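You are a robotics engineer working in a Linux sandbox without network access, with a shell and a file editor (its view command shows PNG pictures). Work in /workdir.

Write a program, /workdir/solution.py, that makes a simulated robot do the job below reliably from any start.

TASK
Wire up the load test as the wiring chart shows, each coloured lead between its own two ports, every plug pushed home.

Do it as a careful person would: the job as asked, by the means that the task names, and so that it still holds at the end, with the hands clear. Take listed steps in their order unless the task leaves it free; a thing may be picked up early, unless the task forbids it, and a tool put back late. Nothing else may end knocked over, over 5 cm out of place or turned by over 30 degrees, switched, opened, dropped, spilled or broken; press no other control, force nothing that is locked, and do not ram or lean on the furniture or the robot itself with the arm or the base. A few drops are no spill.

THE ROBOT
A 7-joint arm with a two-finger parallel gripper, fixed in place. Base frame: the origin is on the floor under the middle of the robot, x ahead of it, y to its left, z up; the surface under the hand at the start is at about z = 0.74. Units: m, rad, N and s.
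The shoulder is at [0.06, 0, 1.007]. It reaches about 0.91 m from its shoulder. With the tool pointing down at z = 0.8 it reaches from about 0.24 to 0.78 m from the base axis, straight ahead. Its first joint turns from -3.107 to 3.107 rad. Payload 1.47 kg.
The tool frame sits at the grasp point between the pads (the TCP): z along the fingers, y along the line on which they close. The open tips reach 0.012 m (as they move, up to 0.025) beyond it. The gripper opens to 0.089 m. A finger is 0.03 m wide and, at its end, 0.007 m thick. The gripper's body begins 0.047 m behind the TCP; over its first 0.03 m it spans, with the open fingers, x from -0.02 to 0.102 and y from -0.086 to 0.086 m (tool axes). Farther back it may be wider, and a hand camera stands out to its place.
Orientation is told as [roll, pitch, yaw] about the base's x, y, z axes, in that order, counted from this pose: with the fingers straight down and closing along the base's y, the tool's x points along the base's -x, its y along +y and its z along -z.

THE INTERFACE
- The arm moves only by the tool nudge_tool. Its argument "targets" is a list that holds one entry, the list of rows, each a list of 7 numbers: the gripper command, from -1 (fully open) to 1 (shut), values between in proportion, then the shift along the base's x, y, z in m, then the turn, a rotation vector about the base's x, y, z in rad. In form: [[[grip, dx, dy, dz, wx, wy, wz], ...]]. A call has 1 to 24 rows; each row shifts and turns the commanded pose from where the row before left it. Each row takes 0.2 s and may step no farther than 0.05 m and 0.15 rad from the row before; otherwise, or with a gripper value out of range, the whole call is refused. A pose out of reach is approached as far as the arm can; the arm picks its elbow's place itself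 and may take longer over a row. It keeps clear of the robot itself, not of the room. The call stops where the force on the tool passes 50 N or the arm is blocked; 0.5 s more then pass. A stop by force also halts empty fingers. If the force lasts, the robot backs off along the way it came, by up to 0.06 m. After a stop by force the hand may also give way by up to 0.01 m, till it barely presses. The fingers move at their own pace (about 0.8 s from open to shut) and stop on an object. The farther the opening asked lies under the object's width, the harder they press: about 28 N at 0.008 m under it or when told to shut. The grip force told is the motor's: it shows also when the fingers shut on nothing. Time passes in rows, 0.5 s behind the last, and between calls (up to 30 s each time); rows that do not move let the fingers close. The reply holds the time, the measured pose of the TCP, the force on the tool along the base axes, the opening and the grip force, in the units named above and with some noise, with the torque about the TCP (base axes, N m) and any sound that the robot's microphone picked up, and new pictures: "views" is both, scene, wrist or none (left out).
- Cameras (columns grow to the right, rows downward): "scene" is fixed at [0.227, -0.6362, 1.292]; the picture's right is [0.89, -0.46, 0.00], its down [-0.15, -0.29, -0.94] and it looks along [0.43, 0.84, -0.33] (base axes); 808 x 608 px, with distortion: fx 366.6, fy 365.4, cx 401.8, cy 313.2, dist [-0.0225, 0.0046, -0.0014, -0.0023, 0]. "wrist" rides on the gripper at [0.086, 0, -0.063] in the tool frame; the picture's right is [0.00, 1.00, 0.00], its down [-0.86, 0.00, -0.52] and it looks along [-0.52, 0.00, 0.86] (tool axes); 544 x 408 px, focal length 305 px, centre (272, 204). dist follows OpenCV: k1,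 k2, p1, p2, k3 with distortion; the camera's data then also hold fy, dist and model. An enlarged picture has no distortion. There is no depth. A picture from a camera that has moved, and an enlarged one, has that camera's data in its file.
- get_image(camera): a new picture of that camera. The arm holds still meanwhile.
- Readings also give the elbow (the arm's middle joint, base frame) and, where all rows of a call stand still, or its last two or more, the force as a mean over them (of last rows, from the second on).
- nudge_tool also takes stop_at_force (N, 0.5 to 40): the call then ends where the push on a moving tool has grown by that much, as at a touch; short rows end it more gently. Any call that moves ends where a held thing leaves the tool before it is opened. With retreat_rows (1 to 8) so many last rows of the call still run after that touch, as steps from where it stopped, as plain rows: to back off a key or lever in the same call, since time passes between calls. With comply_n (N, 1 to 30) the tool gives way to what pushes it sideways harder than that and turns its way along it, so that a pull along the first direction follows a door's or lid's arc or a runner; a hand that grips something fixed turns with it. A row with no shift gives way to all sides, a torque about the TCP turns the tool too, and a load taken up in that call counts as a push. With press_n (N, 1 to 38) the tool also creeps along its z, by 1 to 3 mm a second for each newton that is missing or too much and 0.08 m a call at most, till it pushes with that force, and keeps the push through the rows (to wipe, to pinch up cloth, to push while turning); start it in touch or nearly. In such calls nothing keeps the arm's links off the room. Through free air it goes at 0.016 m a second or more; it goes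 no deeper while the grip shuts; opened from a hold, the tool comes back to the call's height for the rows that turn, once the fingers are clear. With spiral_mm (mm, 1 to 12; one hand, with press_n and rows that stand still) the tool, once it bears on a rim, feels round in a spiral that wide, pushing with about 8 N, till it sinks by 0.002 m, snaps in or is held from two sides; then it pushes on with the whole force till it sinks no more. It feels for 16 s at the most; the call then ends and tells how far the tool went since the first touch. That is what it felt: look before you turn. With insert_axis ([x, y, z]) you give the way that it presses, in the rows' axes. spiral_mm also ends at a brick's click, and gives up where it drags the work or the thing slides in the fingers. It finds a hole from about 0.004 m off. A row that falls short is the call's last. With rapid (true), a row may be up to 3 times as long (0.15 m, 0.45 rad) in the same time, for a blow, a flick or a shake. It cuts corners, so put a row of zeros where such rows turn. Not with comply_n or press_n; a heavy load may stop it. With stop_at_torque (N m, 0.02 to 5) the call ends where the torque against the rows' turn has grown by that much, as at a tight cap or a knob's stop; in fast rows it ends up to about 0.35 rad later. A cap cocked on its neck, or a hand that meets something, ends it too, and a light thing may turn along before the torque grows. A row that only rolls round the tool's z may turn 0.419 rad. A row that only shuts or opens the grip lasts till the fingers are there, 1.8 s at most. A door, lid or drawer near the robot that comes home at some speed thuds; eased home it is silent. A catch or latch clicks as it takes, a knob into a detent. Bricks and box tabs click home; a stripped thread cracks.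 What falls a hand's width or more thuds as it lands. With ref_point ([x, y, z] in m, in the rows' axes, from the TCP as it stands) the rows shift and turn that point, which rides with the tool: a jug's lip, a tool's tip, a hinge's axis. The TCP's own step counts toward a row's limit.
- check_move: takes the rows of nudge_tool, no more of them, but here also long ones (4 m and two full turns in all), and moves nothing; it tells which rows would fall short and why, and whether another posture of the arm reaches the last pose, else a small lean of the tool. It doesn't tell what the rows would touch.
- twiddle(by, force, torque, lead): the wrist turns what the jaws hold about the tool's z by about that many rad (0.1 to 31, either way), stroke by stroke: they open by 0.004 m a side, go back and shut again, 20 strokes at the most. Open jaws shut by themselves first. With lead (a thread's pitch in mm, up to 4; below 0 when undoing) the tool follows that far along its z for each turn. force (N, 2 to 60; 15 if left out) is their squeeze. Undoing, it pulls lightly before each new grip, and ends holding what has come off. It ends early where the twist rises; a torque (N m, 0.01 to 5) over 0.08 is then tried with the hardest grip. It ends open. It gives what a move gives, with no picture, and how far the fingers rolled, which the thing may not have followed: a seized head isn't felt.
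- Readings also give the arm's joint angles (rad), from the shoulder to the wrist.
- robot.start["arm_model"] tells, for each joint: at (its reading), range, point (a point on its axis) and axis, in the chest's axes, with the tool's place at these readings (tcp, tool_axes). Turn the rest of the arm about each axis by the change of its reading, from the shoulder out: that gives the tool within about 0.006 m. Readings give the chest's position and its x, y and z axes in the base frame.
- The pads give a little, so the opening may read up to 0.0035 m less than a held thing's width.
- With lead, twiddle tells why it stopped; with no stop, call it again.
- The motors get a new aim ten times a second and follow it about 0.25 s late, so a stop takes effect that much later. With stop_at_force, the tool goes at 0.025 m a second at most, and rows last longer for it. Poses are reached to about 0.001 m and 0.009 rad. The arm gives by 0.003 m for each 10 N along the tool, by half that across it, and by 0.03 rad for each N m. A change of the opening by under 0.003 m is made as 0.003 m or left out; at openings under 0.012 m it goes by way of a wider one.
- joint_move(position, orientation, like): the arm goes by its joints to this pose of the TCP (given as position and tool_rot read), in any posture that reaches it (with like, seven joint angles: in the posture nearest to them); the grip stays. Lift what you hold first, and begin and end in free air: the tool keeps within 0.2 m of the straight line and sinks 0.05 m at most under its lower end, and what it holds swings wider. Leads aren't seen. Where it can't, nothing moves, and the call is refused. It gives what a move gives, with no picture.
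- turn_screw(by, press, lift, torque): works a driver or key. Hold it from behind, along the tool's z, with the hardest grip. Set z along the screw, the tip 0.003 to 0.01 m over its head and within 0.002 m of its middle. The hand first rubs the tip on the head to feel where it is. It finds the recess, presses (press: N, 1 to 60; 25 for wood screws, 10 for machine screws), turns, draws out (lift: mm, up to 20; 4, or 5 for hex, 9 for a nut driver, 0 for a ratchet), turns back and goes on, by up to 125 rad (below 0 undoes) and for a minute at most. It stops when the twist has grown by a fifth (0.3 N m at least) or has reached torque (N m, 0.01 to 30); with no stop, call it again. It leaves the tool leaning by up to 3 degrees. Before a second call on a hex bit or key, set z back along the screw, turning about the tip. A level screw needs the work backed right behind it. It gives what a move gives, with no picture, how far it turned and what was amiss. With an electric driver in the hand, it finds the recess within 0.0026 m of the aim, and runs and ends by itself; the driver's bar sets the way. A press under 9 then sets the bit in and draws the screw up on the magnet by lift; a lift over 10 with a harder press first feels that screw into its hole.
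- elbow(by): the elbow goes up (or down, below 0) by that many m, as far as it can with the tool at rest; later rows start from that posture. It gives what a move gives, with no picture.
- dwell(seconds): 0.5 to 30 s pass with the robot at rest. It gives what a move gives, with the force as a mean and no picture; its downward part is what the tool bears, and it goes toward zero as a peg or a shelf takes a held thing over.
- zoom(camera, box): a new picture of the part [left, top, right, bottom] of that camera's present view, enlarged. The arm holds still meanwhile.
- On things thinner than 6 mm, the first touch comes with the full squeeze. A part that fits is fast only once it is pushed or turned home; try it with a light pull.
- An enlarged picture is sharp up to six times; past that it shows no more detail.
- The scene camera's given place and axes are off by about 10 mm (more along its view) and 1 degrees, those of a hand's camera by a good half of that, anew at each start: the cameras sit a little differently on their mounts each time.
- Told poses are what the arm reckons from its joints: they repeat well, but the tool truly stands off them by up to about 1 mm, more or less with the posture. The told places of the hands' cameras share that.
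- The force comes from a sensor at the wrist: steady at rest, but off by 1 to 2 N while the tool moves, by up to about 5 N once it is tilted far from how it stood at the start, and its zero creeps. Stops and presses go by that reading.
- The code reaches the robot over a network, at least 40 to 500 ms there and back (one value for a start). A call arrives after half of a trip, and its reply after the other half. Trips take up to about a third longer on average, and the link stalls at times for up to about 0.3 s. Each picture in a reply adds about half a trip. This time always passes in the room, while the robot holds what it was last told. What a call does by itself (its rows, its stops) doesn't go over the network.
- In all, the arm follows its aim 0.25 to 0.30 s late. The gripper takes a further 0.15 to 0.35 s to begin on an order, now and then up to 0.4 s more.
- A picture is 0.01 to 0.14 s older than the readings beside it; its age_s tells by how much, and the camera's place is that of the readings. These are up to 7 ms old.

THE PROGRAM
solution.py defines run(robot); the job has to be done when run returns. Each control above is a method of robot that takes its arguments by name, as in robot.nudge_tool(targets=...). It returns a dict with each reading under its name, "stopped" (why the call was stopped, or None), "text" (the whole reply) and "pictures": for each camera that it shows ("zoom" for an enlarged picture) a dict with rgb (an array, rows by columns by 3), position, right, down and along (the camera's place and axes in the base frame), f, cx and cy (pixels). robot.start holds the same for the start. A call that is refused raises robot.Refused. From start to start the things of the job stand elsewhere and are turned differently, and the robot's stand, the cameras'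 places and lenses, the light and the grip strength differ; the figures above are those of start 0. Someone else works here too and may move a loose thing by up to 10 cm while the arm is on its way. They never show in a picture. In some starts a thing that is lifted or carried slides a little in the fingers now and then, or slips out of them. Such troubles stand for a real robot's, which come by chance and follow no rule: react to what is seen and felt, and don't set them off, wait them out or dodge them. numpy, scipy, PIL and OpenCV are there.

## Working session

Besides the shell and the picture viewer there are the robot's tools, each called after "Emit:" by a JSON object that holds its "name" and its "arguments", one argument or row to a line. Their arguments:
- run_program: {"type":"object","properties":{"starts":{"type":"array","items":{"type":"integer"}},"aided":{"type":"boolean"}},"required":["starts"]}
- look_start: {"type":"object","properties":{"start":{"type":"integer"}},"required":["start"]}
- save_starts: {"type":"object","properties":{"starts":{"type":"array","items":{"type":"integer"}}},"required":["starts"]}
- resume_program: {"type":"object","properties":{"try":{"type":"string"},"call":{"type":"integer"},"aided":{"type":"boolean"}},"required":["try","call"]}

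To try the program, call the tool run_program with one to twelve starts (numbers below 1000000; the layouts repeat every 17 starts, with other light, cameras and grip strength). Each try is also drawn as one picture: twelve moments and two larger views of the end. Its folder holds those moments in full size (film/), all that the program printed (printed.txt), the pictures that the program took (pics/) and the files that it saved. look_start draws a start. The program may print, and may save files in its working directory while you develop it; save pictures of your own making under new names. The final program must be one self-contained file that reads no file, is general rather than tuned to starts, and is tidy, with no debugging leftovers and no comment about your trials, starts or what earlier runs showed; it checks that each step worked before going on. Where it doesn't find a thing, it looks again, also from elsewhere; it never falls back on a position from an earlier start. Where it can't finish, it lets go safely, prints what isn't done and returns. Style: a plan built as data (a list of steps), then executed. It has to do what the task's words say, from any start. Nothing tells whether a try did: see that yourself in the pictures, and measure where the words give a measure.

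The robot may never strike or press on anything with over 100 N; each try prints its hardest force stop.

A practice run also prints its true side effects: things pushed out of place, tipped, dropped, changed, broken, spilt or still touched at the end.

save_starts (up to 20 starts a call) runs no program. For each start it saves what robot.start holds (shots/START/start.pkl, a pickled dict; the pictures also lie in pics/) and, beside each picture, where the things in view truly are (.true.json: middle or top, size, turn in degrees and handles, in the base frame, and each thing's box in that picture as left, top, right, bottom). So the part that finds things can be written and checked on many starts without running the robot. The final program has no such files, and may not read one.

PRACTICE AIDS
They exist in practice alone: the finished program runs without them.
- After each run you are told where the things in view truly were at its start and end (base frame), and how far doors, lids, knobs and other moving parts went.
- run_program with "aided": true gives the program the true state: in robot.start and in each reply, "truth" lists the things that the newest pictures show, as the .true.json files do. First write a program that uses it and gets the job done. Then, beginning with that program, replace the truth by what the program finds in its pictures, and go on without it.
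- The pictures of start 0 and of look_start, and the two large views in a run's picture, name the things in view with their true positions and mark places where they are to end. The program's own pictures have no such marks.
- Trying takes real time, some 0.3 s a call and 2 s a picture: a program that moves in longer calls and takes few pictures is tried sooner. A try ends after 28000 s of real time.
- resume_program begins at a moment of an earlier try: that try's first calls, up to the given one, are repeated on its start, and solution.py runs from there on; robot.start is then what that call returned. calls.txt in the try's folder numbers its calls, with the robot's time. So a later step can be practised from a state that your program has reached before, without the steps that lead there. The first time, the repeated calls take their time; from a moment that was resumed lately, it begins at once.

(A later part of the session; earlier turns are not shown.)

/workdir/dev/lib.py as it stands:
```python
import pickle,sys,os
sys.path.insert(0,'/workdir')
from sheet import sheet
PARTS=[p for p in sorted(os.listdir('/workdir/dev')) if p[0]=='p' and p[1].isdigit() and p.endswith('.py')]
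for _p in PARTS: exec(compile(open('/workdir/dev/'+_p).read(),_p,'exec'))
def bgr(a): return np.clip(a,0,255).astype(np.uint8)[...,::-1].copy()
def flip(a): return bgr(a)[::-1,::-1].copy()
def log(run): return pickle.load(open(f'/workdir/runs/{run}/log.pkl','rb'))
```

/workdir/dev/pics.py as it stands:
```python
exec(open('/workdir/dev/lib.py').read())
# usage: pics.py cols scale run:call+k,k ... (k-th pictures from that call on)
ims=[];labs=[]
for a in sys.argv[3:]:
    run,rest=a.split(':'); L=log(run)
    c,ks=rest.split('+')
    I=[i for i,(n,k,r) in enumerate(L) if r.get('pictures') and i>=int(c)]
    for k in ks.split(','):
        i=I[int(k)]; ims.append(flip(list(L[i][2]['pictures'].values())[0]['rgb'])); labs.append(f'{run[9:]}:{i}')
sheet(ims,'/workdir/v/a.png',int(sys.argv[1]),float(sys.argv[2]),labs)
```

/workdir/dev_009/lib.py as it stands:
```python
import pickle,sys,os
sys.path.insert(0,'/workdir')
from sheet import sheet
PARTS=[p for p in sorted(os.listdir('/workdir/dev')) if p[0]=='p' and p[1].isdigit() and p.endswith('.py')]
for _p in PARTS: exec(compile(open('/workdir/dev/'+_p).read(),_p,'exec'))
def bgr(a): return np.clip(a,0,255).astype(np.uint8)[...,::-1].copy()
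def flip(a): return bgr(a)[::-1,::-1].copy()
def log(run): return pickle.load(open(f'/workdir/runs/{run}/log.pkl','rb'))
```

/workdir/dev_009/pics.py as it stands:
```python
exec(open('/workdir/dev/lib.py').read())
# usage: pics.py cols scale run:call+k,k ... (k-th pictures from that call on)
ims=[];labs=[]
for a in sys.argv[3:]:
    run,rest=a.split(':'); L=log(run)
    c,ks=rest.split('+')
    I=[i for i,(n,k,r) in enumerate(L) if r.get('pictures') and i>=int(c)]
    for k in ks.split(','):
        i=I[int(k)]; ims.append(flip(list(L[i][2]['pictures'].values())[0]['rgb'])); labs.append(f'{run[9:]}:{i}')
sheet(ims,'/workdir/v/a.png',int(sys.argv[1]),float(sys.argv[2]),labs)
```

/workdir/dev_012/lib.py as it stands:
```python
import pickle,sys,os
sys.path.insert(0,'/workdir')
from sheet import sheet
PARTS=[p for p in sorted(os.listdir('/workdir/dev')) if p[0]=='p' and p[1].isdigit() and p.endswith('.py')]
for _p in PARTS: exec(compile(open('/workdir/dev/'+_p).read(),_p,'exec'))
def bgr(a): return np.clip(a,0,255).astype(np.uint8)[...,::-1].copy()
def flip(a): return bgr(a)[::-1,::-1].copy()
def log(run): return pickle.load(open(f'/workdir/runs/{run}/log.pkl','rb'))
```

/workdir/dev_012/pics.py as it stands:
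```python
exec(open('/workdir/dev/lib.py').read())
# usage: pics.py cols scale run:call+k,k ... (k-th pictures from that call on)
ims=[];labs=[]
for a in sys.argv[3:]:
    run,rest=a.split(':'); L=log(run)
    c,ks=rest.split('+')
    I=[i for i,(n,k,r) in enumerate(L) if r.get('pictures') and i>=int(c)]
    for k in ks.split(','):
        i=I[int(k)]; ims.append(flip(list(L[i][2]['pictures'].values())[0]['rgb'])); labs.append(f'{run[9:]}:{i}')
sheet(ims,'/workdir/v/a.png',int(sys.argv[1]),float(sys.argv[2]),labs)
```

```bash
cd /workdir && awk '/\[845\]/{f=1} f{print} /\[868\]/{exit}' runs/025_start62/out.txt | cut -c1-380; echo; awk '/\[1002\]/{f=1} f{print} /\[1016\]/{exit}' runs/025_start60/out.txt | cut -c1-380
```

```text
   [845] t=1367.1 nudge [ 0.2  1.2 -8.1] {'stop_at_force': 6.0} -> [0.3767, 0.3579, 0.7658] [0.002, -0.047, 1.658] F[0.6, 0.1, 0.5] o0.0137 g0.0 q7=2.314 ez=1.2629 stopped in row 6: the force on the tool changed by as much as was asked; the commanded pose now lies on the row's line, as far along as the tool got
   [846] t=1367.9 nudge [0.  0.  0.5]  -> [0.3766, 0.358, 0.7658] [0.002, -0.049, 1.658] F[0.7, 0.5, 0.2] o0.0137 g0.1 q7=2.314 ez=1.2629 
>> touch 0.5
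   [847] t=1369.1 nudge [0. 0. 0.]  -> [0.3766, 0.3579, 0.7657] [0.0, -0.056, 1.658] F[0.8, 0.4, 0.1] o0.0029 g27.7 q7=2.306 ez=1.264  mean force: [0.69, 0.44, 0.17]
   [848] t=1374.5 nudge [   8.9 -104.6   11.6] {'stop_at_force': 7.0} -> [0.3847, 0.2526, 0.7783] [0.0, -0.049, 1.658] F[1.2, 1.5, -0.1] o0.0029 g28.1 q7=2.072 ez=1.288 
   [849] t=1375.3 nudge [ 0.4 -5.  -0. ] {'stop_at_force': 7.0} -> [0.385, 0.2482, 0.7781] [0.0, -0.049, 1.658] F[1.3, 1.9, -0.4] o0.0029 g27.9 q7=2.059 ez=1.288 
   [850] t=1377.3 nudge [ 0.   0.  -4.8] {'stop_at_force': 7.0} -> [0.3851, 0.2477, 0.7729] [0.0, -0.049, 1.658] F[1.7, 1.5, -0.1] o0.0029 g28.5 q7=2.058 ez=1.2869 
   [851] t=1379.1 nudge [-0.1  0.5 -8.6] {'stop_at_force': 4.0} -> [0.3853, 0.2483, 0.7656] [0.0, -0.049, 1.658] F[1.8, 1.0, 0.7] o0.0029 g27.7 q7=2.061 ez=1.284 
   [852] t=1379.9 nudge [0.  0.  0.5]  -> [0.3853, 0.2484, 0.7656] [0.0, -0.049, 1.658] F[2.2, 0.8, 1.1] o0.0029 g28.3 q7=2.061 ez=1.284 
>> touch -1.7
   [853] t=1381.2 nudge [0. 0. 0.]  -> [0.3864, 0.249, 0.766] [-0.003, -0.049, 1.66] F[3.9, 2.0, 0.2] o0.0196 g0.0 q7=2.061 ez=1.284  mean force: [3.32, 1.64, 0.55]
   [854] t=1383.0 nudge [ 0.  0. 30.] {'stop_at_force': 7.0} -> [0.3857, 0.2487, 0.7955] [-0.003, -0.049, 1.66] F[3.0, 1.3, -0.6] o0.0196 g0.1 q7=2.063 ez=1.2931 
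   [855] t=1386.2 nudge [ 0.   0.  64.5] {'stop_at_force': 7.0} -> [0.3866, 0.2486, 0.8596] [-0.007, -0.053, 1.662] F[6.6, 3.0, -2.9] o0.0196 g0.1 q7=2.063 ez=1.3021 
   [856] t=1392.7 nudge [0. 0. 0.]  -> [0.3995, 0.2516, 0.8604] [-0.032, -0.068, 1.667] F[28.6, 9.3, -11.4] o0.084 g0.0 q7=2.044 ez=1.302  mean force: [25.38, 8.67, -10.2]
   [857] t=1393.8 nudge [ 155.  -135.6  133.7]  -> [0.4099, 0.2516, 0.896] [-0.059, -0.08, 1.675] F[23.6, 7.1, -16.3] o0.072 g0.0 q7=2.028 ez=1.304 stopped in row 3: the force on the tool passed its limit at 61 N (the readings are from after the stop); the commanded pose is now the measured one stops so far: 1, the hardest at 61 N
   [858] t=1394.8 nudge [ 0.  0. 74.]  -> [0.4224, 0.2548, 0.9269] [-0.114, -0.105, 1.679] F[21.0, 9.3, -9.6] o0.0727 g0.1 q7=2.019 ez=1.304 stopped in row 2: the force on the tool passed its limit at 74 N (the readings are from after the stop); the commanded pose is now the measured one stops so far: 2, the hardest at 74 N
   [859] t=1396.0 joint  {'position': [0.410486043275029, 0.08221638200148705, 1.007], 'orientation': [0.0, -0.15, 0.6804121891624626], 'like': [0.2304121891624626, -0.3, 0.0, 2.2, 0.0, 1.0, 2.7]} -> [0.4314, 0.2315, 0.9308] [-0.127, -0.155, 1.459] F[21.6, 20.4, -19.9] o0.0655 g0.0 q7=2.173 ez=1.3049 the force on the tool passed its limit at 75 N (the readings are from after th
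   [860] t=1397.1 nudge [ 123.1 -115.5   63.3]  -> [0.4547, 0.2216, 0.9348] [-0.119, -0.154, 1.295] F[11.1, 15.6, -13.8] o0.0772 g0.0 q7=2.321 ez=1.305 stopped in row 3: the force on the tool passed its limit at 66 N (the readings are from after the stop); the commanded pose is now the measured one stops so far: 4, the hardest at 75 N
   [861] t=1398.2 dwell  {'seconds': 0.5} -> [0.4497, 0.2234, 0.9333] [-0.099, -0.136, 1.316] F[7.1, 15.0, -11.3] o0.0676 g0.0 q7=2.302 ez=1.304  mean force: [6.72, 14.73, -11.25] stops so far: 4, the hardest at 75 N
   [862] get_image  
   [863] t=1400.0 nudge [55.2 41.1 60.8]  -> [0.505, 0.2576, 0.9845] [-0.015, 0.117, 0.78] F[9.0, 7.2, -23.5] o0.0852 g0.0 q7=2.932 ez=1.2812  stops so far: 4, the hardest at 75 N
   [864] t=1401.1 joint  {'position': [0.3694576355955232, 0.18394556741500565, 1.007], 'orientation': [0.0, -0.15, 0.9863011074507309], 'like': [0.5363011074507309, -0.3, 0.0, 2.2, 0.0, 1.0, 2.7]} -> [0.4831, 0.2475, 0.9837] [-0.042, 0.054, 0.798] F[-2.0, 0.5, 3.1] o0.0823 g0.0 q7=2.927 ez=1.294 the force on the tool passed its limit at 74 N (the readings are from after the st
   [865] t=1402.5 nudge [21.8 17.  10.4]  -> [0.5049, 0.2645, 0.9946] [0.033, 0.125, 0.806] F[1.0, 0.5, 0.0] o0.0888 g0.0 q7=2.892 ez=1.2769  stops so far: 5, the hardest at 75 N
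   [866] t=1403.5 dwell  {'seconds': 0.5} -> [0.5049, 0.2645, 0.9946] [0.033, 0.125, 0.806] F[1.1, 0.3, -0.2] o0.0888 g0.0 q7=2.892 ez=1.2769  mean force: [1.06, 0.25, -0.08] stops so far: 5, the hardest at 75 N
   [867] get_image  
   [868] t=1405.3 nudge [-186.2   69.1   -0.5]  -> [0.3187, 0.3333, 0.9939] [0.0, 0.105, 1.044] F[0.8, 0.5, -0.5] o0.0888 g0.0 q7=2.997 ez=1.304  stops so far: 5, the hardest at 75 N

   [1002] t=1831.3 nudge [0.  0.  0.5]  -> [0.2393, 0.5723, 0.7709] [0.0, -0.052, 0.567] F[-0.5, 0.3, 2.4] o0.0203 g0.3 q7=-2.367 ez=1.2071 
>> touch 4.4
   [1003] t=1832.7 nudge [0. 0. 0.]  -> [0.2388, 0.5725, 0.771] [0.002, -0.052, 0.567] F[-0.4, 0.8, 2.4] o0.0127 g27.9 q7=-2.367 ez=1.2071  mean force: [-0.45, 0.55, 2.43]
   [1004] t=1837.2 nudge [-29.  -71.6   6.8] {'stop_at_force': 7.0} -> [0.2106, 0.5002, 0.777] [-0.002, -0.047, 0.576] F[0.8, 1.5, 0.9] o0.0127 g28.0 q7=-2.346 ez=1.2499 
   [1005] t=1839.6 nudge [ 0.   0.  -3.2] {'stop_at_force': 7.0} -> [0.2108, 0.5003, 0.7744] [-0.002, -0.047, 0.576] F[0.7, 1.4, 0.9] o0.0127 g28.0 q7=-2.34 ez=1.249 
   [1006] t=1841.4 nudge [-0.2 -0.1 -9.6] {'stop_at_force': 4.0} -> [0.2106, 0.5008, 0.7707] [-0.002, -0.047, 0.578] F[0.5, 0.8, 1.2] o0.0127 g27.9 q7=-2.339 ez=1.2469 stopped in row 5: the force on the tool changed by as much as was asked; the commanded pose now lies on the row's line, as far along as the tool got
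   [1007] t=1842.4 nudge [0.  0.  0.5]  -> [0.2107, 0.5008, 0.7707] [-0.002, -0.047, 0.576] F[0.4, 1.0, 1.2] o0.0127 g27.4 q7=-2.339 ez=1.247 
>> touch 2.9
   [1008] t=1843.8 nudge [0. 0. 0.]  -> [0.2103, 0.5005, 0.771] [-0.002, -0.047, 0.578] F[-0.1, 0.4, 0.6] o0.0195 g0.0 q7=-2.337 ez=1.2479  mean force: [0.19, 0.75, 0.88]
   [1009] t=1845.7 nudge [ 0.  0. 30.] {'stop_at_force': 7.0} -> [0.2098, 0.5001, 0.8015] [0.0, -0.047, 0.576] F[-0.5, -0.1, 0.4] o0.0195 g0.2 q7=-2.346 ez=1.2588 
   [1010] t=1848.9 nudge [ 0.   0.  58.5] {'stop_at_force': 7.0} -> [0.211, 0.5001, 0.8604] [0.0, -0.049, 0.578] F[0.4, 0.2, -0.2] o0.0195 g0.0 q7=-2.367 ez=1.2741 
   [1011] t=1851.3 nudge [0. 0. 0.]  -> [0.2119, 0.5013, 0.8598] [0.007, -0.054, 0.583] F[2.8, 3.9, -2.3] o0.0879 g0.0 q7=-2.372 ez=1.275  mean force: [1.42, 1.99, -1.13]
   [1012] t=1852.6 nudge [-183.6  139.3  134.8]  -> [0.2208, 0.5051, 0.9108] [0.043, -0.077, 0.611] F[-0.6, -1.7, -0.9] o0.0889 g0.1 q7=-2.449 ez=1.284 stopped in row 4: the force on the tool passed its limit at 65 N (the readings are from after the stop); the commanded pose is now the measured one stops so far: 1, the hardest at 65 N
   [1013] t=1854.3 nudge [ 0.   0.  59.2]  -> [0.221, 0.5059, 0.9707] [0.03, -0.075, 0.597] F[-0.2, -0.4, 0.4] o0.0889 g0.0 q7=-2.435 ez=1.2891  stops so far: 1, the hardest at 65 N
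   [1014] t=1856.0 joint  {'position': [0.04222607564120556, 0.3595609650850435, 1.007], 'orientation': [0.0, -0.15, 1.1701884191032115], 'like': [1.6201884191032114, -0.3, 0.0, 2.2, 0.0, 1.0, -2.7]} -> [0.0419, 0.3595, 1.0069] [0.002, -0.15, 1.174] F[-0.5, -0.7, 0.5] o0.0889 g0.0 q7=-2.541 ez=1.2881  stops so far: 1, the hardest at 65 N
   [1015] t=1858.6 nudge [-13.6 281.1 -12.3]  -> [0.0286, 0.6404, 0.9947] [-0.007, 0.105, 0.78] F[-0.5, -0.4, 0.6] o0.0889 g0.1 q7=-2.388 ez=1.1851  stops so far: 1, the hardest at 65 N
   [1016] t=1859.9 dwell  {'seconds': 0.5} -> [0.0288, 0.6407, 0.9952] [-0.005, 0.103, 0.782] F[-0.6, -0.5, 0.4] o0.0889 g0.0 q7=-2.388 ez=1.1851  mean force: [-0.54, -0.34, 0.41] stops so far: 1, the hardest at 65 N
```

```bash
cd /workdir && python dev/pics.py 2 1.4 025_start55:553+0,1 025_start62:862+0,1
```

```text
(no output)
```

View /workdir/v/a.png

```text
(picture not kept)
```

```bash
cd /workdir; python dev/rep.py -f 025_start57 | cut -c1-260 | head -120
```

```text
== 025_start57 steps 83 shifts 65 Not done, or not confirmed: the green lead in the adapter's EARTH port. Not done, or not confirmed: the orange lead in the adapter's OUT + port. real 5740
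yel1  #475  shift [-48,125] 73 -> [-48,95] 0 (4,0.02,0) dz0.4 dz-1.4
bla3  #686 (442,86,0) y26 m0.18 dz2.4 t8 o12.3 I2 [0.7,1.8,-1.4] -2.3 P0.1,-0.7,0.77 shift [191,38] 0 -> [191,78] 0 putdown the lead did not follow
ora8  #737 (706,58,0) y17 m0.08 dz0.9 t8 o12.3 I1 [-2.6,-0.2,-1.8] -1.7 P-0.2,-0.5,0.47 U fr9 F42 d25.6 r0.8 u-10.1 the plug is not in the jaws
ora8  #805  shift TUG shift [512,184] -> [622,179] 136 dz3.8 the lead lies where the hand cannot take it the lead is not in the jaws
bla3  #836  shift [194,90] 60 -> [194,120] 0 (4,0.02,0) dz12.2 shift TUG shift [208,99] -> [311,138] 50 dz12.3 something is under the fingers something is under the fingers
bla3  #875 (192,95,3) y32 m0.06 landed 24.0 dz0.7 dz0.7 t15 o12.3 I2 [-0.0,-0.2,-0.2] -0.3 P0.0,-0.2,0.68 S fr6 F29 d18.7 r0.3 u-0.4 G0.0
ora8  #938  shift TUG shift [500,170] -> [454,100] 129 dz4.3 dz1.9 the lead lies where the hand cannot take it
ora8  #971  shift TUG shift [476,118] -> [586,122] 96 dz4.9 the lead is not in the jaws
ora8  #1001  shift [488,124] -160 -> [468,173] -63 (15,0.02,25) dz4.4 shift TUG shift [497,151] -> [540,100] 116 dz3.1 the lead is not in the jaws the lead is not in the jaws
ora8  #1043  shift [512,157] 146 -> [482,157] 48 (5,0.02,1) dz3.9 shift TUG shift [497,179] -> [558,100] 137 dz0.7 dz-1.1 the lead is not in the jaws
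ora8  #1110  shift TUG shift [538,135] -> [516,100] 93 dz3.5 dz1.3
ora8  #1143  shift [545,132] -163 -> [507,148] -66 (15,0.02,22) dz3.4 dz1.9
ora8  #1198  shift TUG shift [517,144] -> [574,100] 104 dz3.7 dz3.2
ora8  #1234  shift TUG shift [591,156] -> [517,100] 68 dz8.4 something is under the fingers
ora8  #1263  shift TUG shift [615,147] -> [505,139] 70 dz6.1 the lead lies where the hand cannot take it something is under the fingers
ora8  #1292  shift TUG shift [631,137] -> [530,100] 74 dz3.9 the lead lies where the hand cannot take it the lead is not in the jaws
ora8  #1322  shift TUG shift [621,135] -> [513,159] 75 dz4.6 the lead is not in the jaws
ora8  #1353  shift TUG shift [606,158] -> [505,114] 97 dz4.3 dz3.2 the lead lies where the hand cannot take it
ora8  #1388  shift TUG shift [565,162] -> [468,110] 105 dz6.0 the lead lies where the hand cannot take it something is under the fingers
ora8  #1417  shift TUG shift [575,157] -> [491,100] 98 dz1.9 the lead is not in the jaws
ora8  #1447  shift TUG shift [568,147] -> [489,133] 115 dz5.2 the lead lies where the hand cannot take it the lead is not in the jaws
ora8  #1477  shift TUG shift [582,146] -> [481,103] 100 dz3.8 the lead lies where the hand cannot take it the lead is not in the jaws
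ora8  #1507  shift TUG shift [558,160] -> [497,100] 123 dz4.8 dz4.0
ora8  #1541  shift TUG shift [531,138] -> [476,100] 136 dz6.5 the lead lies where the hand cannot take it something is under the fingers
ora8  #1570  shift TUG shift [554,130] -> [478,108] 125 dz4.1 the lead lies where the hand cannot take it the lead is not in the jaws
ora8  #1600  shift TUG shift [531,156] -> [476,100] 130 dz4.2 dz2.6
ora8  #1634  shift TUG shift [545,121] -> [475,100] 77 dz4.0 the lead lies where the hand cannot take it the lead is not in the jaws
ora8  #1664  shift TUG shift [542,163] -> [461,100] 113 dz3.9 dz5.4 the lead lies where the hand cannot take it
ora8  #1698  shift TUG shift [520,132] -> [527,100] 103 dz3.4 the lead is not in the jaws
ora8  #1732  shift TUG shift [506,130] -> [533,100] 162 dz6.0 the lead lies where the hand cannot take it something is under the fingers
ora8  #1762  shift TUG shift [506,117] -> [580,100] 173 dz7.6 the lead lies where the hand cannot take it something is under the fingers
ora8  #1792  shift TUG shift [512,146] -> [498,100] 144 dz5.5 dz4.0
ora8  #1827  shift TUG shift [530,123] -> [478,100] 163 dz4.5 the lead lies where the hand cannot take it the lead is not in the jaws
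ora8  #1857  shift TUG shift [514,144] -> [493,100] 140 dz3.8 dz3.4 the lead lies where the hand cannot take it
ora8  #1893  shift TUG shift [528,122] -> [492,100] 155 dz4.7 dz1.4
ora8  #1927  shift TUG shift [541,182] -> [502,100] 93 dz3.9 dz1.8 the lead lies where the hand cannot take it
ora8  #1961  shift TUG shift [478,133] -> [429,100] 62 dz5.4 dz2.0 the lead lies where the hand cannot take it
ora8  #1995  shift TUG shift [490,137] -> [439,100] 94 dz5.9 dz2.3
ora8  #2029  shift TUG shift [502,133] -> [439,100] 92 dz3.7 the lead lies where the hand cannot take it the lead is not in the jaws
ora8  #2059  shift TUG shift [510,150] -> [478,100] 89 dz0.7 the lead lies where the hand cannot take it the lead is not in the jaws
ora8  #2089  shift TUG shift [479,139] -> [443,100] 106 dz3.2 dz1.6
ora8  #2123  shift TUG shift [489,114] -> [451,100] 93 dz6.5 the lead lies where the hand cannot take it something is under the fingers
ora8  #2152  shift TUG shift [499,114] -> [456,100] 127 dz0.9 dz-1.0 the lead lies where the hand cannot take it
ora8  #2186  shift TUG the lead lies where the hand cannot take it
ora8  #2205  shift TUG the lead lies where the hand cannot take it the lead lies where the hand cannot take it
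ora8  #2224  shift TUG the lead lies where the hand cannot take it the lead lies where the hand cannot take it
ora8  #2243  shift TUG the lead lies where the hand cannot take it
ora8  #2262  shift TUG the lead lies where the hand cannot take it the lead lies where the hand cannot take it
ora8  #2281  shift TUG the lead lies where the hand cannot take it the lead lies where the hand cannot take it
ora8  #2300  shift TUG the lead lies where the hand cannot take it
ora8  #2319  shift TUG the lead lies where the hand cannot take it the lead lies where the hand cannot take it
ora8  #2338  shift TUG the lead lies where the hand cannot take it the lead lies where the hand cannot take it
ora8  #2357  shift TUG the lead lies where the hand cannot take it
ora8  #2376  shift TUG the lead lies where the hand cannot take it the lead lies where the hand cannot take it
ora8  #2395  shift TUG the lead lies where the hand cannot take it the lead lies where the hand cannot take it
ora8  #2414  shift TUG the lead lies where the hand cannot take it
ora8  #2433  shift TUG the lead lies where the hand cannot take it the lead lies where the hand cannot take it
ora8  #2452  shift TUG the lead lies where the hand cannot take it the lead lies where the hand cannot take it
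ora8  #2471  shift TUG the lead lies where the hand cannot take it
ora8  #2490  shift TUG the lead lies where the hand cannot take it the lead lies where the hand cannot take it
ora8  #2509  shift TUG the lead lies where the hand cannot take it the lead lies where the hand cannot take it
ora8  #2528  shift TUG the lead lies where the hand cannot take it
ora8  #2547  shift TUG the lead lies where the hand cannot take it the lead lies where the hand cannot take it
ora8  #2566  shift TUG the lead lies where the hand cannot take it the lead lies where the hand cannot take it
ora8  #2585  shift TUG the lead lies where the hand cannot take it
ora8  #2604  shift TUG the lead lies where the hand cannot take it the lead lies where the hand cannot take it
ora8  #2623  shift TUG the lead lies where the hand cannot take it the lead lies where the hand cannot take it
ora8  #2642  shift TUG G0.5 the lead lies where the hand cannot take it
gre7  #2666  U fr40 F40 d12.4 r0.0 u-5.3 G17.5
gre7  #2695  U fr35 F41 d13.6 r0.0 u-4.2 G17.5
gre7  #2723  U fr40 F42 d11.7 r0.1 u-4.7 G17.5
gre7  #2752  U fr40 F40 d10.1 r-0.0 u-4.5 G17.5
blu9  #2782  G1.5 something is in the fingers' way
```

```bash
cd /workdir && python dev/rep.py -f 025_start61 | cut -c1-260 | head -60; cat dev/t11.py dev/t26.py
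```

```text
== 025_start61 steps 23 shifts 5 SEATED 12 gaps [1.5, 1.0, 1.5, 0.5, 1.0, 1.0, 0.5, 0.5, 1.0, 0.0, 1.5, 0.5] real 2928
yel1  #53 (55,100,0) y29 m0.07 landed 36.0 dz1.4 dz1.4 t8 o12.4 I2 [1.8,0.0,0.0] -0.5 P-0.6,-0.2,0.75 S fr14 F19 d15.6 r-0.3 u0.3 G0.5
gre4  #346 (300,120,0) y29 m0.03 dz-2.4 t8 o12.4 I2 [0.7,0.0,0.2] 0.1 P0.0,0.0,0.14 shift [235,39] -0 -> [235,79] 0 putdown the lead did not follow
bla3  #455 (408,94,0) y9 m0.04 dz-2.6 t8 o12.4 I2 [0.3,0.0,0.2] 0.1 P0.0,0.0,0.14 U fr0 F18 d-5.7 r-0.6 u-1.3 I2 [-0.5,0.0,-0.5] -0.6 P0.0,0.0,0.17 U fr0 F19 d2.1 r-0.2 u-0.5 I2 [0.1,0.0,0.2] 0.3 P0.0,0.0,0.16 U fr0 F22 d1.5 r-0.8 u1.2 I2 [-0.2,-0.6,0.1] 0.2 P
ora8  #746  shift [651,131] -17 -> [580,102] 0 (41,0.014,0) dz0.4 dz-2.2
ora8  #780 (578,101,0) y3 m0.05 landed 36.0 dz0.7 dz0.7 t8 o12.4 I2 [2.1,0.0,1.3] 1.3 P-0.0,-0.4,0.77 S fr12 F17 d15.6 r-0.5 u-0.7 G1.0
blu9  #841  shift [336,124] 56 -> [315,103] 17 (15,0.02,0) dz0.4 dz-1.4
blu9  #877 (317,100,0) y36 m0.03 landed 36.0 dz0.5 dz0.5 t8 o12.8 shift [451,124] 7 -> [442,134] 0 putdown dz3.6 the lead did not follow
blu9  #920 (427,137,7) y14 m0.07 dz-2.4 t8 o12.8 shift [447,131] 8 -> [437,122] 8 putdown the lead did not follow
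yel5  #963  shift [117,65] 29 -> [96,86] 0 (5,0.02,0) dz0.9 dz-0.4
yel5  #996 (97,87,0) y19 m0.07 landed 36.0 dz1.5 dz1.5 t8 o12.4 I2 [1.9,0.0,0.9] 0.7 P-0.7,-0.8,0.74 S fr6 F11 d15.3 r0.0 u0.1 G1.0
blu9  #1056  shift [435,120] 10 -> [460,180] 17 (15,0.02,0) dz0.6 dz-1.0
blu9  #1089 (432,129,0) y14 m0.08 landed 24.0 dz0.4 dz0.4 t8 o12.4 shift [443,126] 10 -> [469,188] 0 putdown dz4.2 the lead did not follow
blu9  #1132 (432,133,4) y17 m0.05 landed 36.0 dz0.6 dz0.6 t8 o12.8 shift [442,129] 12 -> [462,179] 17 putdown dz5.7 the lead did not follow
blu9  #1175  shift TUG shift [454,178] -> [530,257] 85 dz0.2 dz-2.5
exec(open('/workdir/dev/lib2.py').read())
ims=[]
for a in sys.argv[1:]:
    run,k=a.split(':'); L=log(run); E=pickle.load(open(f'/workdir/runs/{run}/events.pkl','rb')); e=E[0][2]; row=Row(e['origin'],e['yaw'])
    s=[x for x in E if x[0]=='scene' and x[1]<=int(k)][-1]
    I=[i for i,(n,k,r) in enumerate(L) if n=='get_image' and i<s[1]][-6:]
    sc=Scene(patches_at(L,I,e['mount'],row),row,s[2]['seated'])
    ims.append(draw(sc))
    for p in sc.plugs:
        c=sc.around(p); ah,be=local_to(c.points,p.front-GRIP_BEHIND_FRONT*p.axis,p.yaw)
        n=(np.abs(ah)<.045)&(np.abs(be)<.018)
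        print(a,p.colour,c.over_plug(p),np.round(np.c_[ah,be,c.points[:,2]-sc.level][n]*1000).astype(int).tolist()[:12])
sheet(ims,'v/a.png',1,1)
exec(open('/workdir/dev/lib2.py').read())
ims=[]
class H: pass
for a in sys.argv[1:]:
    run,k,col,twin=a.split(':'); L=log(run); E=pickle.load(open(f'/workdir/runs/{run}/events.pkl','rb')); e=E[0][2]; row=Row(e['origin'],e['yaw'])
    s=[x for x in E if x[0]=='scene' and x[1]<=int(k)][-1]
    I=[i for i,(n,k,r) in enumerate(L) if n=='get_image' and i<s[1]][-6:]
    b=Bench(H(),row); b.scene=sc=Scene(patches_at(L,I,e['mount'],row),row,s[2]['seated']); im=draw(sc)
    px=lambda p:(int((row.along(p)+.15)*1000),int(row.out(p)*1000))
    def d(g,o,goal): b.handled.append(g.place); cv2.arrowedLine(im,px(g.place),px(goal.place),(255,0,255),1,tipLength=.1)
    b.draw=d; t=time.time()
    mates=[p.tip for p in sc.plugs if p.colour==col]
    anchor=b.port(int(twin)) if int(twin) in s[2]['seated'] else mates[0]
    C=sc.cord_from(col,anchor)
    print(a,s[2]['seated'],[(p.colour,round(p.misfit,2)) for p in sc.plugs],len(C), [(round(c[2],2),round(c[3],2)) for c in C[::6]])
    try:
        for _ in range(3): b.tug(col,anchor)
    except Trouble as e: print(e)
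    ims.append(im)
sheet(ims,'v/a.png',2,.9)
```

```bash
cd /workdir && awk '/\[737\]/{f=1} f{print} /\[790\]/{exit}' runs/025_start57/out.txt | cut -c1-250
```

```text
   [737] t=1207.8 nudge [  95.6   68.1 -151.5]  -> [0.5207, -0.1429, 0.843] [0.002, -0.138, 0.292] F[0.2, 0.6, 0.5] o0.0203 g0.0 q7=2.489 ez=1.2881 
   [738] check_move  every row is in reach
   [739] t=1209.0 dwell  {'seconds': 0.5} -> [0.5208, -0.1434, 0.843] [0.002, -0.138, 0.292] F[0.1, 0.7, 0.2] o0.0203 g0.3 q7=2.489 ez=1.2881  mean force: [0.1, 0.64, 0.34]
   [740] get_image  
   [741] t=1210.3 nudge [ 17.7 -56.2 -20.9]  -> [0.5398, -0.1997, 0.8225] [0.004, -0.138, 0.297] F[0.1, 0.5, 0.3] o0.0203 g0.0 q7=2.417 ez=1.269 
   [742] t=1211.4 dwell  {'seconds': 0.5} -> [0.5393, -0.1995, 0.8225] [0.0, -0.138, 0.295] F[0.1, 0.5, 0.2] o0.0203 g0.0 q7=2.419 ez=1.2699  mean force: [0.05, 0.51, 0.22]
   [743] get_image  
>> measure [706.3, 58.5, 0.0] yaw 17 misfit 0.08 moved 0.9
   [744] t=1214.5 nudge [ -0.2   0.6 -49.4] {'stop_at_force': 7.0} -> [0.5389, -0.1984, 0.7728] [0.002, -0.138, 0.295] F[0.1, 0.5, 0.2] o0.0203 g0.1 q7=2.433 ez=1.2529 
   [745] t=1216.3 nudge [ 0.2 -0.5 -8.7] {'stop_at_force': 4.0} -> [0.5393, -0.1989, 0.768] [0.0, -0.145, 0.293] F[0.3, 0.5, 0.7] o0.0203 g0.1 q7=2.454 ez=1.2501 stopped in row 6: the force on the tool changed by as much as was asked; the commanded p
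   [746] t=1217.1 nudge [0.  0.  0.5]  -> [0.5393, -0.199, 0.768] [0.0, -0.145, 0.293] F[0.0, 0.6, 0.5] o0.0203 g0.0 q7=2.454 ez=1.2501 
>> touch 0.9
   [747] t=1218.4 nudge [0. 0. 0.]  -> [0.5393, -0.199, 0.768] [0.0, -0.145, 0.293] F[0.3, 0.3, 0.1] o0.0123 g28.2 q7=2.454 ez=1.2501  mean force: [0.16, 0.39, 0.28]
   [748] t=1219.2 nudge [0. 0. 0.]  -> [0.5393, -0.199, 0.768] [0.0, -0.145, 0.293] F[0.2, 0.3, 0.2] o0.0123 g27.6 q7=2.454 ez=1.2501  mean force: [0.19, 0.36, 0.21]
>> grasped dz 0.9 tip [-39.0, 0.0, 25.8] tilt 8.3 open 0.0123
   [749] t=1222.9 nudge [ 0.   0.  74.3] {'stop_at_force': 7.0} -> [0.539, -0.1985, 0.8435] [0.0, -0.145, 0.293] F[0.2, 0.4, 0.0] o0.0123 g28.4 q7=2.41 ez=1.2761 
   [750] t=1228.3 nudge [-29.  116.2   5.4] {'stop_at_force': 7.0} -> [0.5105, -0.0837, 0.8485] [0.011, 0.014, 0.159] F[-0.1, 0.5, 0.4] o0.0123 g27.2 q7=2.845 ez=1.2891 
   [751] t=1233.8 nudge [-29.  116.2   5.4] {'stop_at_force': 7.0} -> [0.4813, 0.0313, 0.8533] [0.005, 0.166, 0.033] F[-0.6, 0.1, 0.5] o0.0129 g27.7 q7=3.06 ez=1.2891 
   [752] t=1235.6 nudge [-7.3 29.1  1.4] {'stop_at_force': 7.0} -> [0.4742, 0.0604, 0.8544] [0.002, 0.207, -0.002] F[-0.7, 0.2, 0.7] o0.0129 g28.1 q7=3.065 ez=1.2829 
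   [753] t=1236.8 dwell  {'seconds': 0.5} -> [0.4741, 0.0603, 0.8544] [0.002, 0.206, -0.002] F[-0.5, 0.2, 0.5] o0.0129 g27.9 q7=3.065 ez=1.2829  mean force: [-0.61, 0.26, 0.64]
   [754] zoom [168, 272, 349, 408] 
>> inspect 1 [-2.6, -0.2, -1.8] -1.7
   [755] t=1241.4 nudge [ 72.3   2.8 -47.9] {'stop_at_force': 7.0} -> [0.5463, 0.0629, 0.8061] [-0.002, -0.114, 0.002] F[-0.2, 0.5, 0.6] o0.0129 g28.3 q7=2.911 ez=1.2639 
   [756] t=1242.5 dwell  {'seconds': 0.5} -> [0.5461, 0.0628, 0.8061] [-0.002, -0.114, 0.002] F[-0.1, 0.3, 0.4] o0.0129 g27.7 q7=2.911 ez=1.2639  mean force: [-0.09, 0.39, 0.5]
   [757] zoom [169, 272, 350, 408] 
>> port r -0.2 u -0.5 match 0.47
   [758] t=1243.9 nudge [10.3  0.5 -0.1] {'stop_at_force': 7.0} -> [0.5564, 0.0639, 0.8061] [-0.002, -0.114, 0.002] F[-0.1, 0.3, 0.5] o0.0129 g27.8 q7=2.901 ez=1.2591 
   [759] t=1244.7 nudge [ 3.  -0.6 -0.1] {'stop_at_force': 7.0} -> [0.5592, 0.0633, 0.806] [-0.002, -0.112, 0.002] F[-0.1, 0.4, 0.4] o0.0129 g27.8 q7=2.897 ez=1.2579 
   [760] t=1245.8 nudge [0. 0. 0.]  -> [0.5593, 0.0632, 0.8063] [-0.002, -0.114, 0.002] F[-0.1, 0.3, 0.4] o0.0129 g28.0 q7=2.897 ez=1.2579  mean force: [-0.11, 0.35, 0.42]
>> push d -3.1 r 0.1 u 0.3  F 0.0 r 0.0 u 0.0 
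   [761] t=1247.0 nudge [ 2.5 -0.   0. ]  -> [0.5614, 0.0624, 0.8062] [-0.002, -0.114, 0.002] F[-0.1, 0.5, 0.5] o0.0129 g27.7 q7=2.892 ez=1.257  mean force: [-0.11, 0.37, 0.51]
>> push d -1.0 r 0.9 u 0.2  F 0.0 r -0.0 u 0.1 
   [762] t=1248.3 nudge [2.5 0.  0. ]  -> [0.5647, 0.0629, 0.8062] [-0.002, -0.114, 0.002] F[0.0, 0.3, 0.4] o0.0129 g27.6 q7=2.892 ez=1.2562  mean force: [-0.11, 0.39, 0.46]
>> push d 2.3 r 0.4 u 0.2  F 0.0 r -0.0 u 0.0 
   [763] t=1249.6 nudge [2.5 0.  0. ]  -> [0.5663, 0.063, 0.8062] [-0.002, -0.114, 0.002] F[-0.2, 0.4, 0.3] o0.0129 g27.8 q7=2.89 ez=1.2549  mean force: [-0.1, 0.32, 0.34]
>> push d 3.9 r 0.2 u 0.2  F -0.0 r 0.0 u -0.1 
   [764] t=1250.8 nudge [ 2.5 -0.  -0. ]  -> [0.569, 0.0631, 0.8065] [-0.002, -0.114, 0.002] F[0.0, 0.3, 0.4] o0.0129 g27.6 q7=2.889 ez=1.2539  mean force: [0.07, 0.29, 0.4]
>> push d 6.6 r 0.1 u 0.5  F -0.2 r 0.1 u -0.0 
   [765] t=1252.1 nudge [ 2.5 -0.  -0. ]  -> [0.5702, 0.0624, 0.8054] [-0.002, -0.11, 0.002] F[-3.3, 0.0, 0.6] o0.0129 g27.7 q7=2.885 ez=1.252  mean force: [-3.26, -0.02, 0.74]
>> push d 7.7 r 0.8 u -0.8  F 3.1 r 0.4 u 0.3 
   [766] t=1253.3 nudge [ 3.5 -0.1  0.1]  -> [0.5712, 0.0627, 0.8038] [-0.003, -0.103, 0.0] F[-5.6, -0.6, -0.9] o0.0129 g28.1 q7=2.885 ez=1.251  mean force: [-5.63, -0.55, -0.85]
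>> push d 8.6 r 0.7 u -2.7  F 5.5 r 0.9 u -1.3 
   [767] t=1254.6 nudge [ 3.5 -0.2 -0.3]  -> [0.573, 0.0629, 0.8017] [0.0, -0.103, -0.005] F[-9.8, 0.6, -1.5] o0.0129 g28.1 q7=2.883 ez=1.249  mean force: [-9.55, 0.54, -1.29]
>> push d 10.4 r 0.6 u -4.8  F 9.4 r -0.2 u -1.7 
   [768] t=1255.8 nudge [ 3.5  0.  -0.3]  -> [0.5743, 0.0626, 0.8006] [0.0, -0.096, -0.003] F[-12.8, -0.1, -1.7] o0.0123 g27.7 q7=2.88 ez=1.2469  mean force: [-12.95, 0.23, -1.62]
>> push d 11.5 r 0.8 u -6.2  F 12.8 r 0.1 u -2.0 
   [769] t=1257.1 nudge [ 3.5 -0.  -0.4]  -> [0.5767, 0.0626, 0.7985] [0.0, -0.094, -0.002] F[-14.1, 0.4, -3.5] o0.0123 g28.2 q7=2.875 ez=1.245  mean force: [-14.32, 0.44, -3.3]
>> push d 13.9 r 0.8 u -8.4  F 14.2 r -0.1 u -3.7 
   [770] t=1258.3 nudge [ 3.5  0.  -0.7]  -> [0.5812, 0.0625, 0.7978] [0.0, -0.096, -0.003] F[-12.7, 0.1, -4.0] o0.0123 g27.3 q7=2.871 ez=1.243  mean force: [-14.88, 0.47, -4.51]
>> push d 18.4 r 0.9 u -9.0  F 14.8 r -0.1 u -4.9 
   [771] t=1259.6 nudge [ 3.5  0.  -1. ]  -> [0.5856, 0.0622, 0.7984] [0.0, -0.099, -0.004] F[-11.0, 0.5, -2.8] o0.0123 g27.9 q7=2.869 ez=1.2408  mean force: [-11.8, 0.77, -2.89]
>> push d 22.9 r 1.2 u -8.3  F 11.7 r -0.4 u -3.3 
   [772] t=1260.8 nudge [ 3.5  0.1 -0.7]  -> [0.5883, 0.0624, 0.7977] [0.002, -0.096, -0.003] F[-13.1, -0.6, -1.5] o0.0123 g28.5 q7=2.868 ez=1.239  mean force: [-13.06, -0.54, -1.61]
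>> push d 25.5 r 1.0 u -9.1  F 12.9 r 0.9 u -2.0 
   [773] t=1262.1 nudge [ 3.5 -0.2 -0.4]  -> [0.5885, 0.0624, 0.7978] [0.002, -0.089, -0.002] F[-20.9, -0.3, 2.5] o0.0123 g28.4 q7=2.868 ez=1.2389  mean force: [-20.92, -0.23, 2.53]
>> push d 25.6 r 0.9 u -9.3  F 20.8 r 0.6 u 2.1 
   [774] t=1263.3 nudge [ 3.5 -0.1  0.4]  -> [0.5888, 0.0624, 0.798] [0.002, -0.078, -0.002] F[-29.7, -0.6, 7.0] o0.0123 g27.1 q7=2.871 ez=1.2368  mean force: [-29.67, -0.68, 6.89]
>> push d 25.7 r 0.9 u -9.6  F 29.6 r 1.1 u 6.5 
   [775] t=1264.6 nudge [ 3.5 -0.2  1.3]  -> [0.5889, 0.0625, 0.7981] [0.002, -0.07, -0.002] F[-36.0, 0.1, 8.3] o0.0123 g28.1 q7=2.873 ez=1.236  mean force: [-36.15, 0.0, 8.39]
>> push d 25.6 r 0.8 u -9.8  F 36.0 r 0.4 u 8.0 
   [776] t=1265.8 nudge [ 3.5 -0.1  1.6]  -> [0.5891, 0.0625, 0.7983] [0.002, -0.059, -0.002] F[-42.1, 0.6, 9.8] o0.0123 g28.0 q7=2.875 ez=1.235  mean force: [-42.33, 0.6, 9.86]
>> push d 25.6 r 0.8 u -10.1  F 42.2 r -0.2 u 9.4 
   [777] t=1266.9 nudge [-19.1   0.1  -6.8]  -> [0.5881, 0.0623, 0.7975] [0.002, -0.105, -0.001] F[-5.7, 0.4, 1.5] o0.0123 g28.4 q7=2.862 ez=1.2401 
>> pushed False 25.6
   [778] t=1268.6 nudge [0. 0. 0.]  -> [0.5881, 0.0621, 0.7975] [0.0, -0.099, -0.002] F[-0.7, -0.2, 0.1] o0.0185 g0.0 q7=2.864 ez=1.24  mean force: [-1.38, -0.29, 0.69]
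   [779] t=1270.2 nudge [-13.1   0.8   3.7] {'stop_at_force': 7.0} -> [0.5783, 0.0622, 0.8022] [0.005, -0.155, -0.007] F[0.3, 0.5, -0.1] o0.0185 g0.0 q7=2.861 ez=1.2509 
   [780] t=1271.7 nudge [0. 0. 0.]  -> [0.5781, 0.0634, 0.8023] [0.005, -0.155, -0.007] F[0.3, 0.4, 0.1] o0.0 g20.8 q7=2.862 ez=1.2509  mean force: [0.41, 0.32, 0.19]
   [781] t=1272.9 nudge [0. 0. 0.]  -> [0.5781, 0.0634, 0.8023] [0.005, -0.155, -0.007] F[0.4, 0.2, 0.1] o0.0199 g0.1 q7=2.862 ez=1.2509  mean force: [0.37, 0.29, 0.15]
   [782] t=1275.0 nudge [-10.5   0.   30. ] {'stop_at_force': 7.0} -> [0.5676, 0.0628, 0.8322] [0.005, -0.155, -0.007] F[0.3, 0.2, 0.2] o0.0199 g0.0 q7=2.936 ez=1.2672 
   [783] t=1277.6 nudge [-31.6   0.   27.8] {'stop_at_force': 7.0} -> [0.5359, 0.063, 0.86] [0.007, -0.155, -0.007] F[0.1, 0.2, 0.2] o0.0199 g0.0 q7=2.998 ez=1.285 
   [784] t=1279.2 nudge [0. 0. 0.]  -> [0.5361, 0.0629, 0.86] [0.005, -0.155, -0.007] F[0.1, 0.3, 0.2] o0.0889 g0.0 q7=2.998 ez=1.285  mean force: [0.16, 0.24, 0.13]
TROUBLE (x) the plug is not in the jaws
   [785] t=1282.7 nudge [-111.  -272.9  134.8]  -> [0.4255, -0.2089, 0.9952] [0.0, 0.105, 0.0] F[-0.5, 0.2, 0.6] o0.0889 g0.0 q7=2.498 ez=1.298 
   [786] t=1283.8 dwell  {'seconds': 0.5} -> [0.4254, -0.2089, 0.9951] [0.0, 0.105, 0.0] F[-0.4, 0.2, 0.5] o0.0889 g0.0 q7=2.498 ez=1.298  mean force: [-0.44, 0.26, 0.54]
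   [787] get_image  
   [788] t=1288.0 joint  {'position': [0.41543003353339814, -0.057179465391410125, 1.007], 'orientation': [0.0, -0.15, 0.29049263123145297], 'like': [-0.15950736876854704, -0.3, 0.0, 2.2, 0.0, 1.0, 2.7]} -> [0.4157, -0.0573, 1.007] [0.002, -0.151, 0.
   [789] t=1289.5 nudge [ 79.5 -12.7 -12.2]  -> [0.4953, -0.07, 0.9937] [0.002, 0.108, -0.002] F[-0.5, 0.2, 0.4] o0.0889 g0.1 q7=2.993 ez=1.3009 
   [790] t=1290.6 dwell  {'seconds': 0.5} -> [0.495, -0.07, 0.9939] [0.002, 0.105, 0.0] F[-0.7, 0.1, 0.6] o0.0889 g0.0 q7=2.991 ez=1.3011  mean force: [-0.62, 0.05, 0.57]
```

```bash
cd /workdir && python dev/pics.py 3 1.0 025_start57:722+2,3,4,5,6,7,8,9,10,11,12,13
```

```text
(no output)
```

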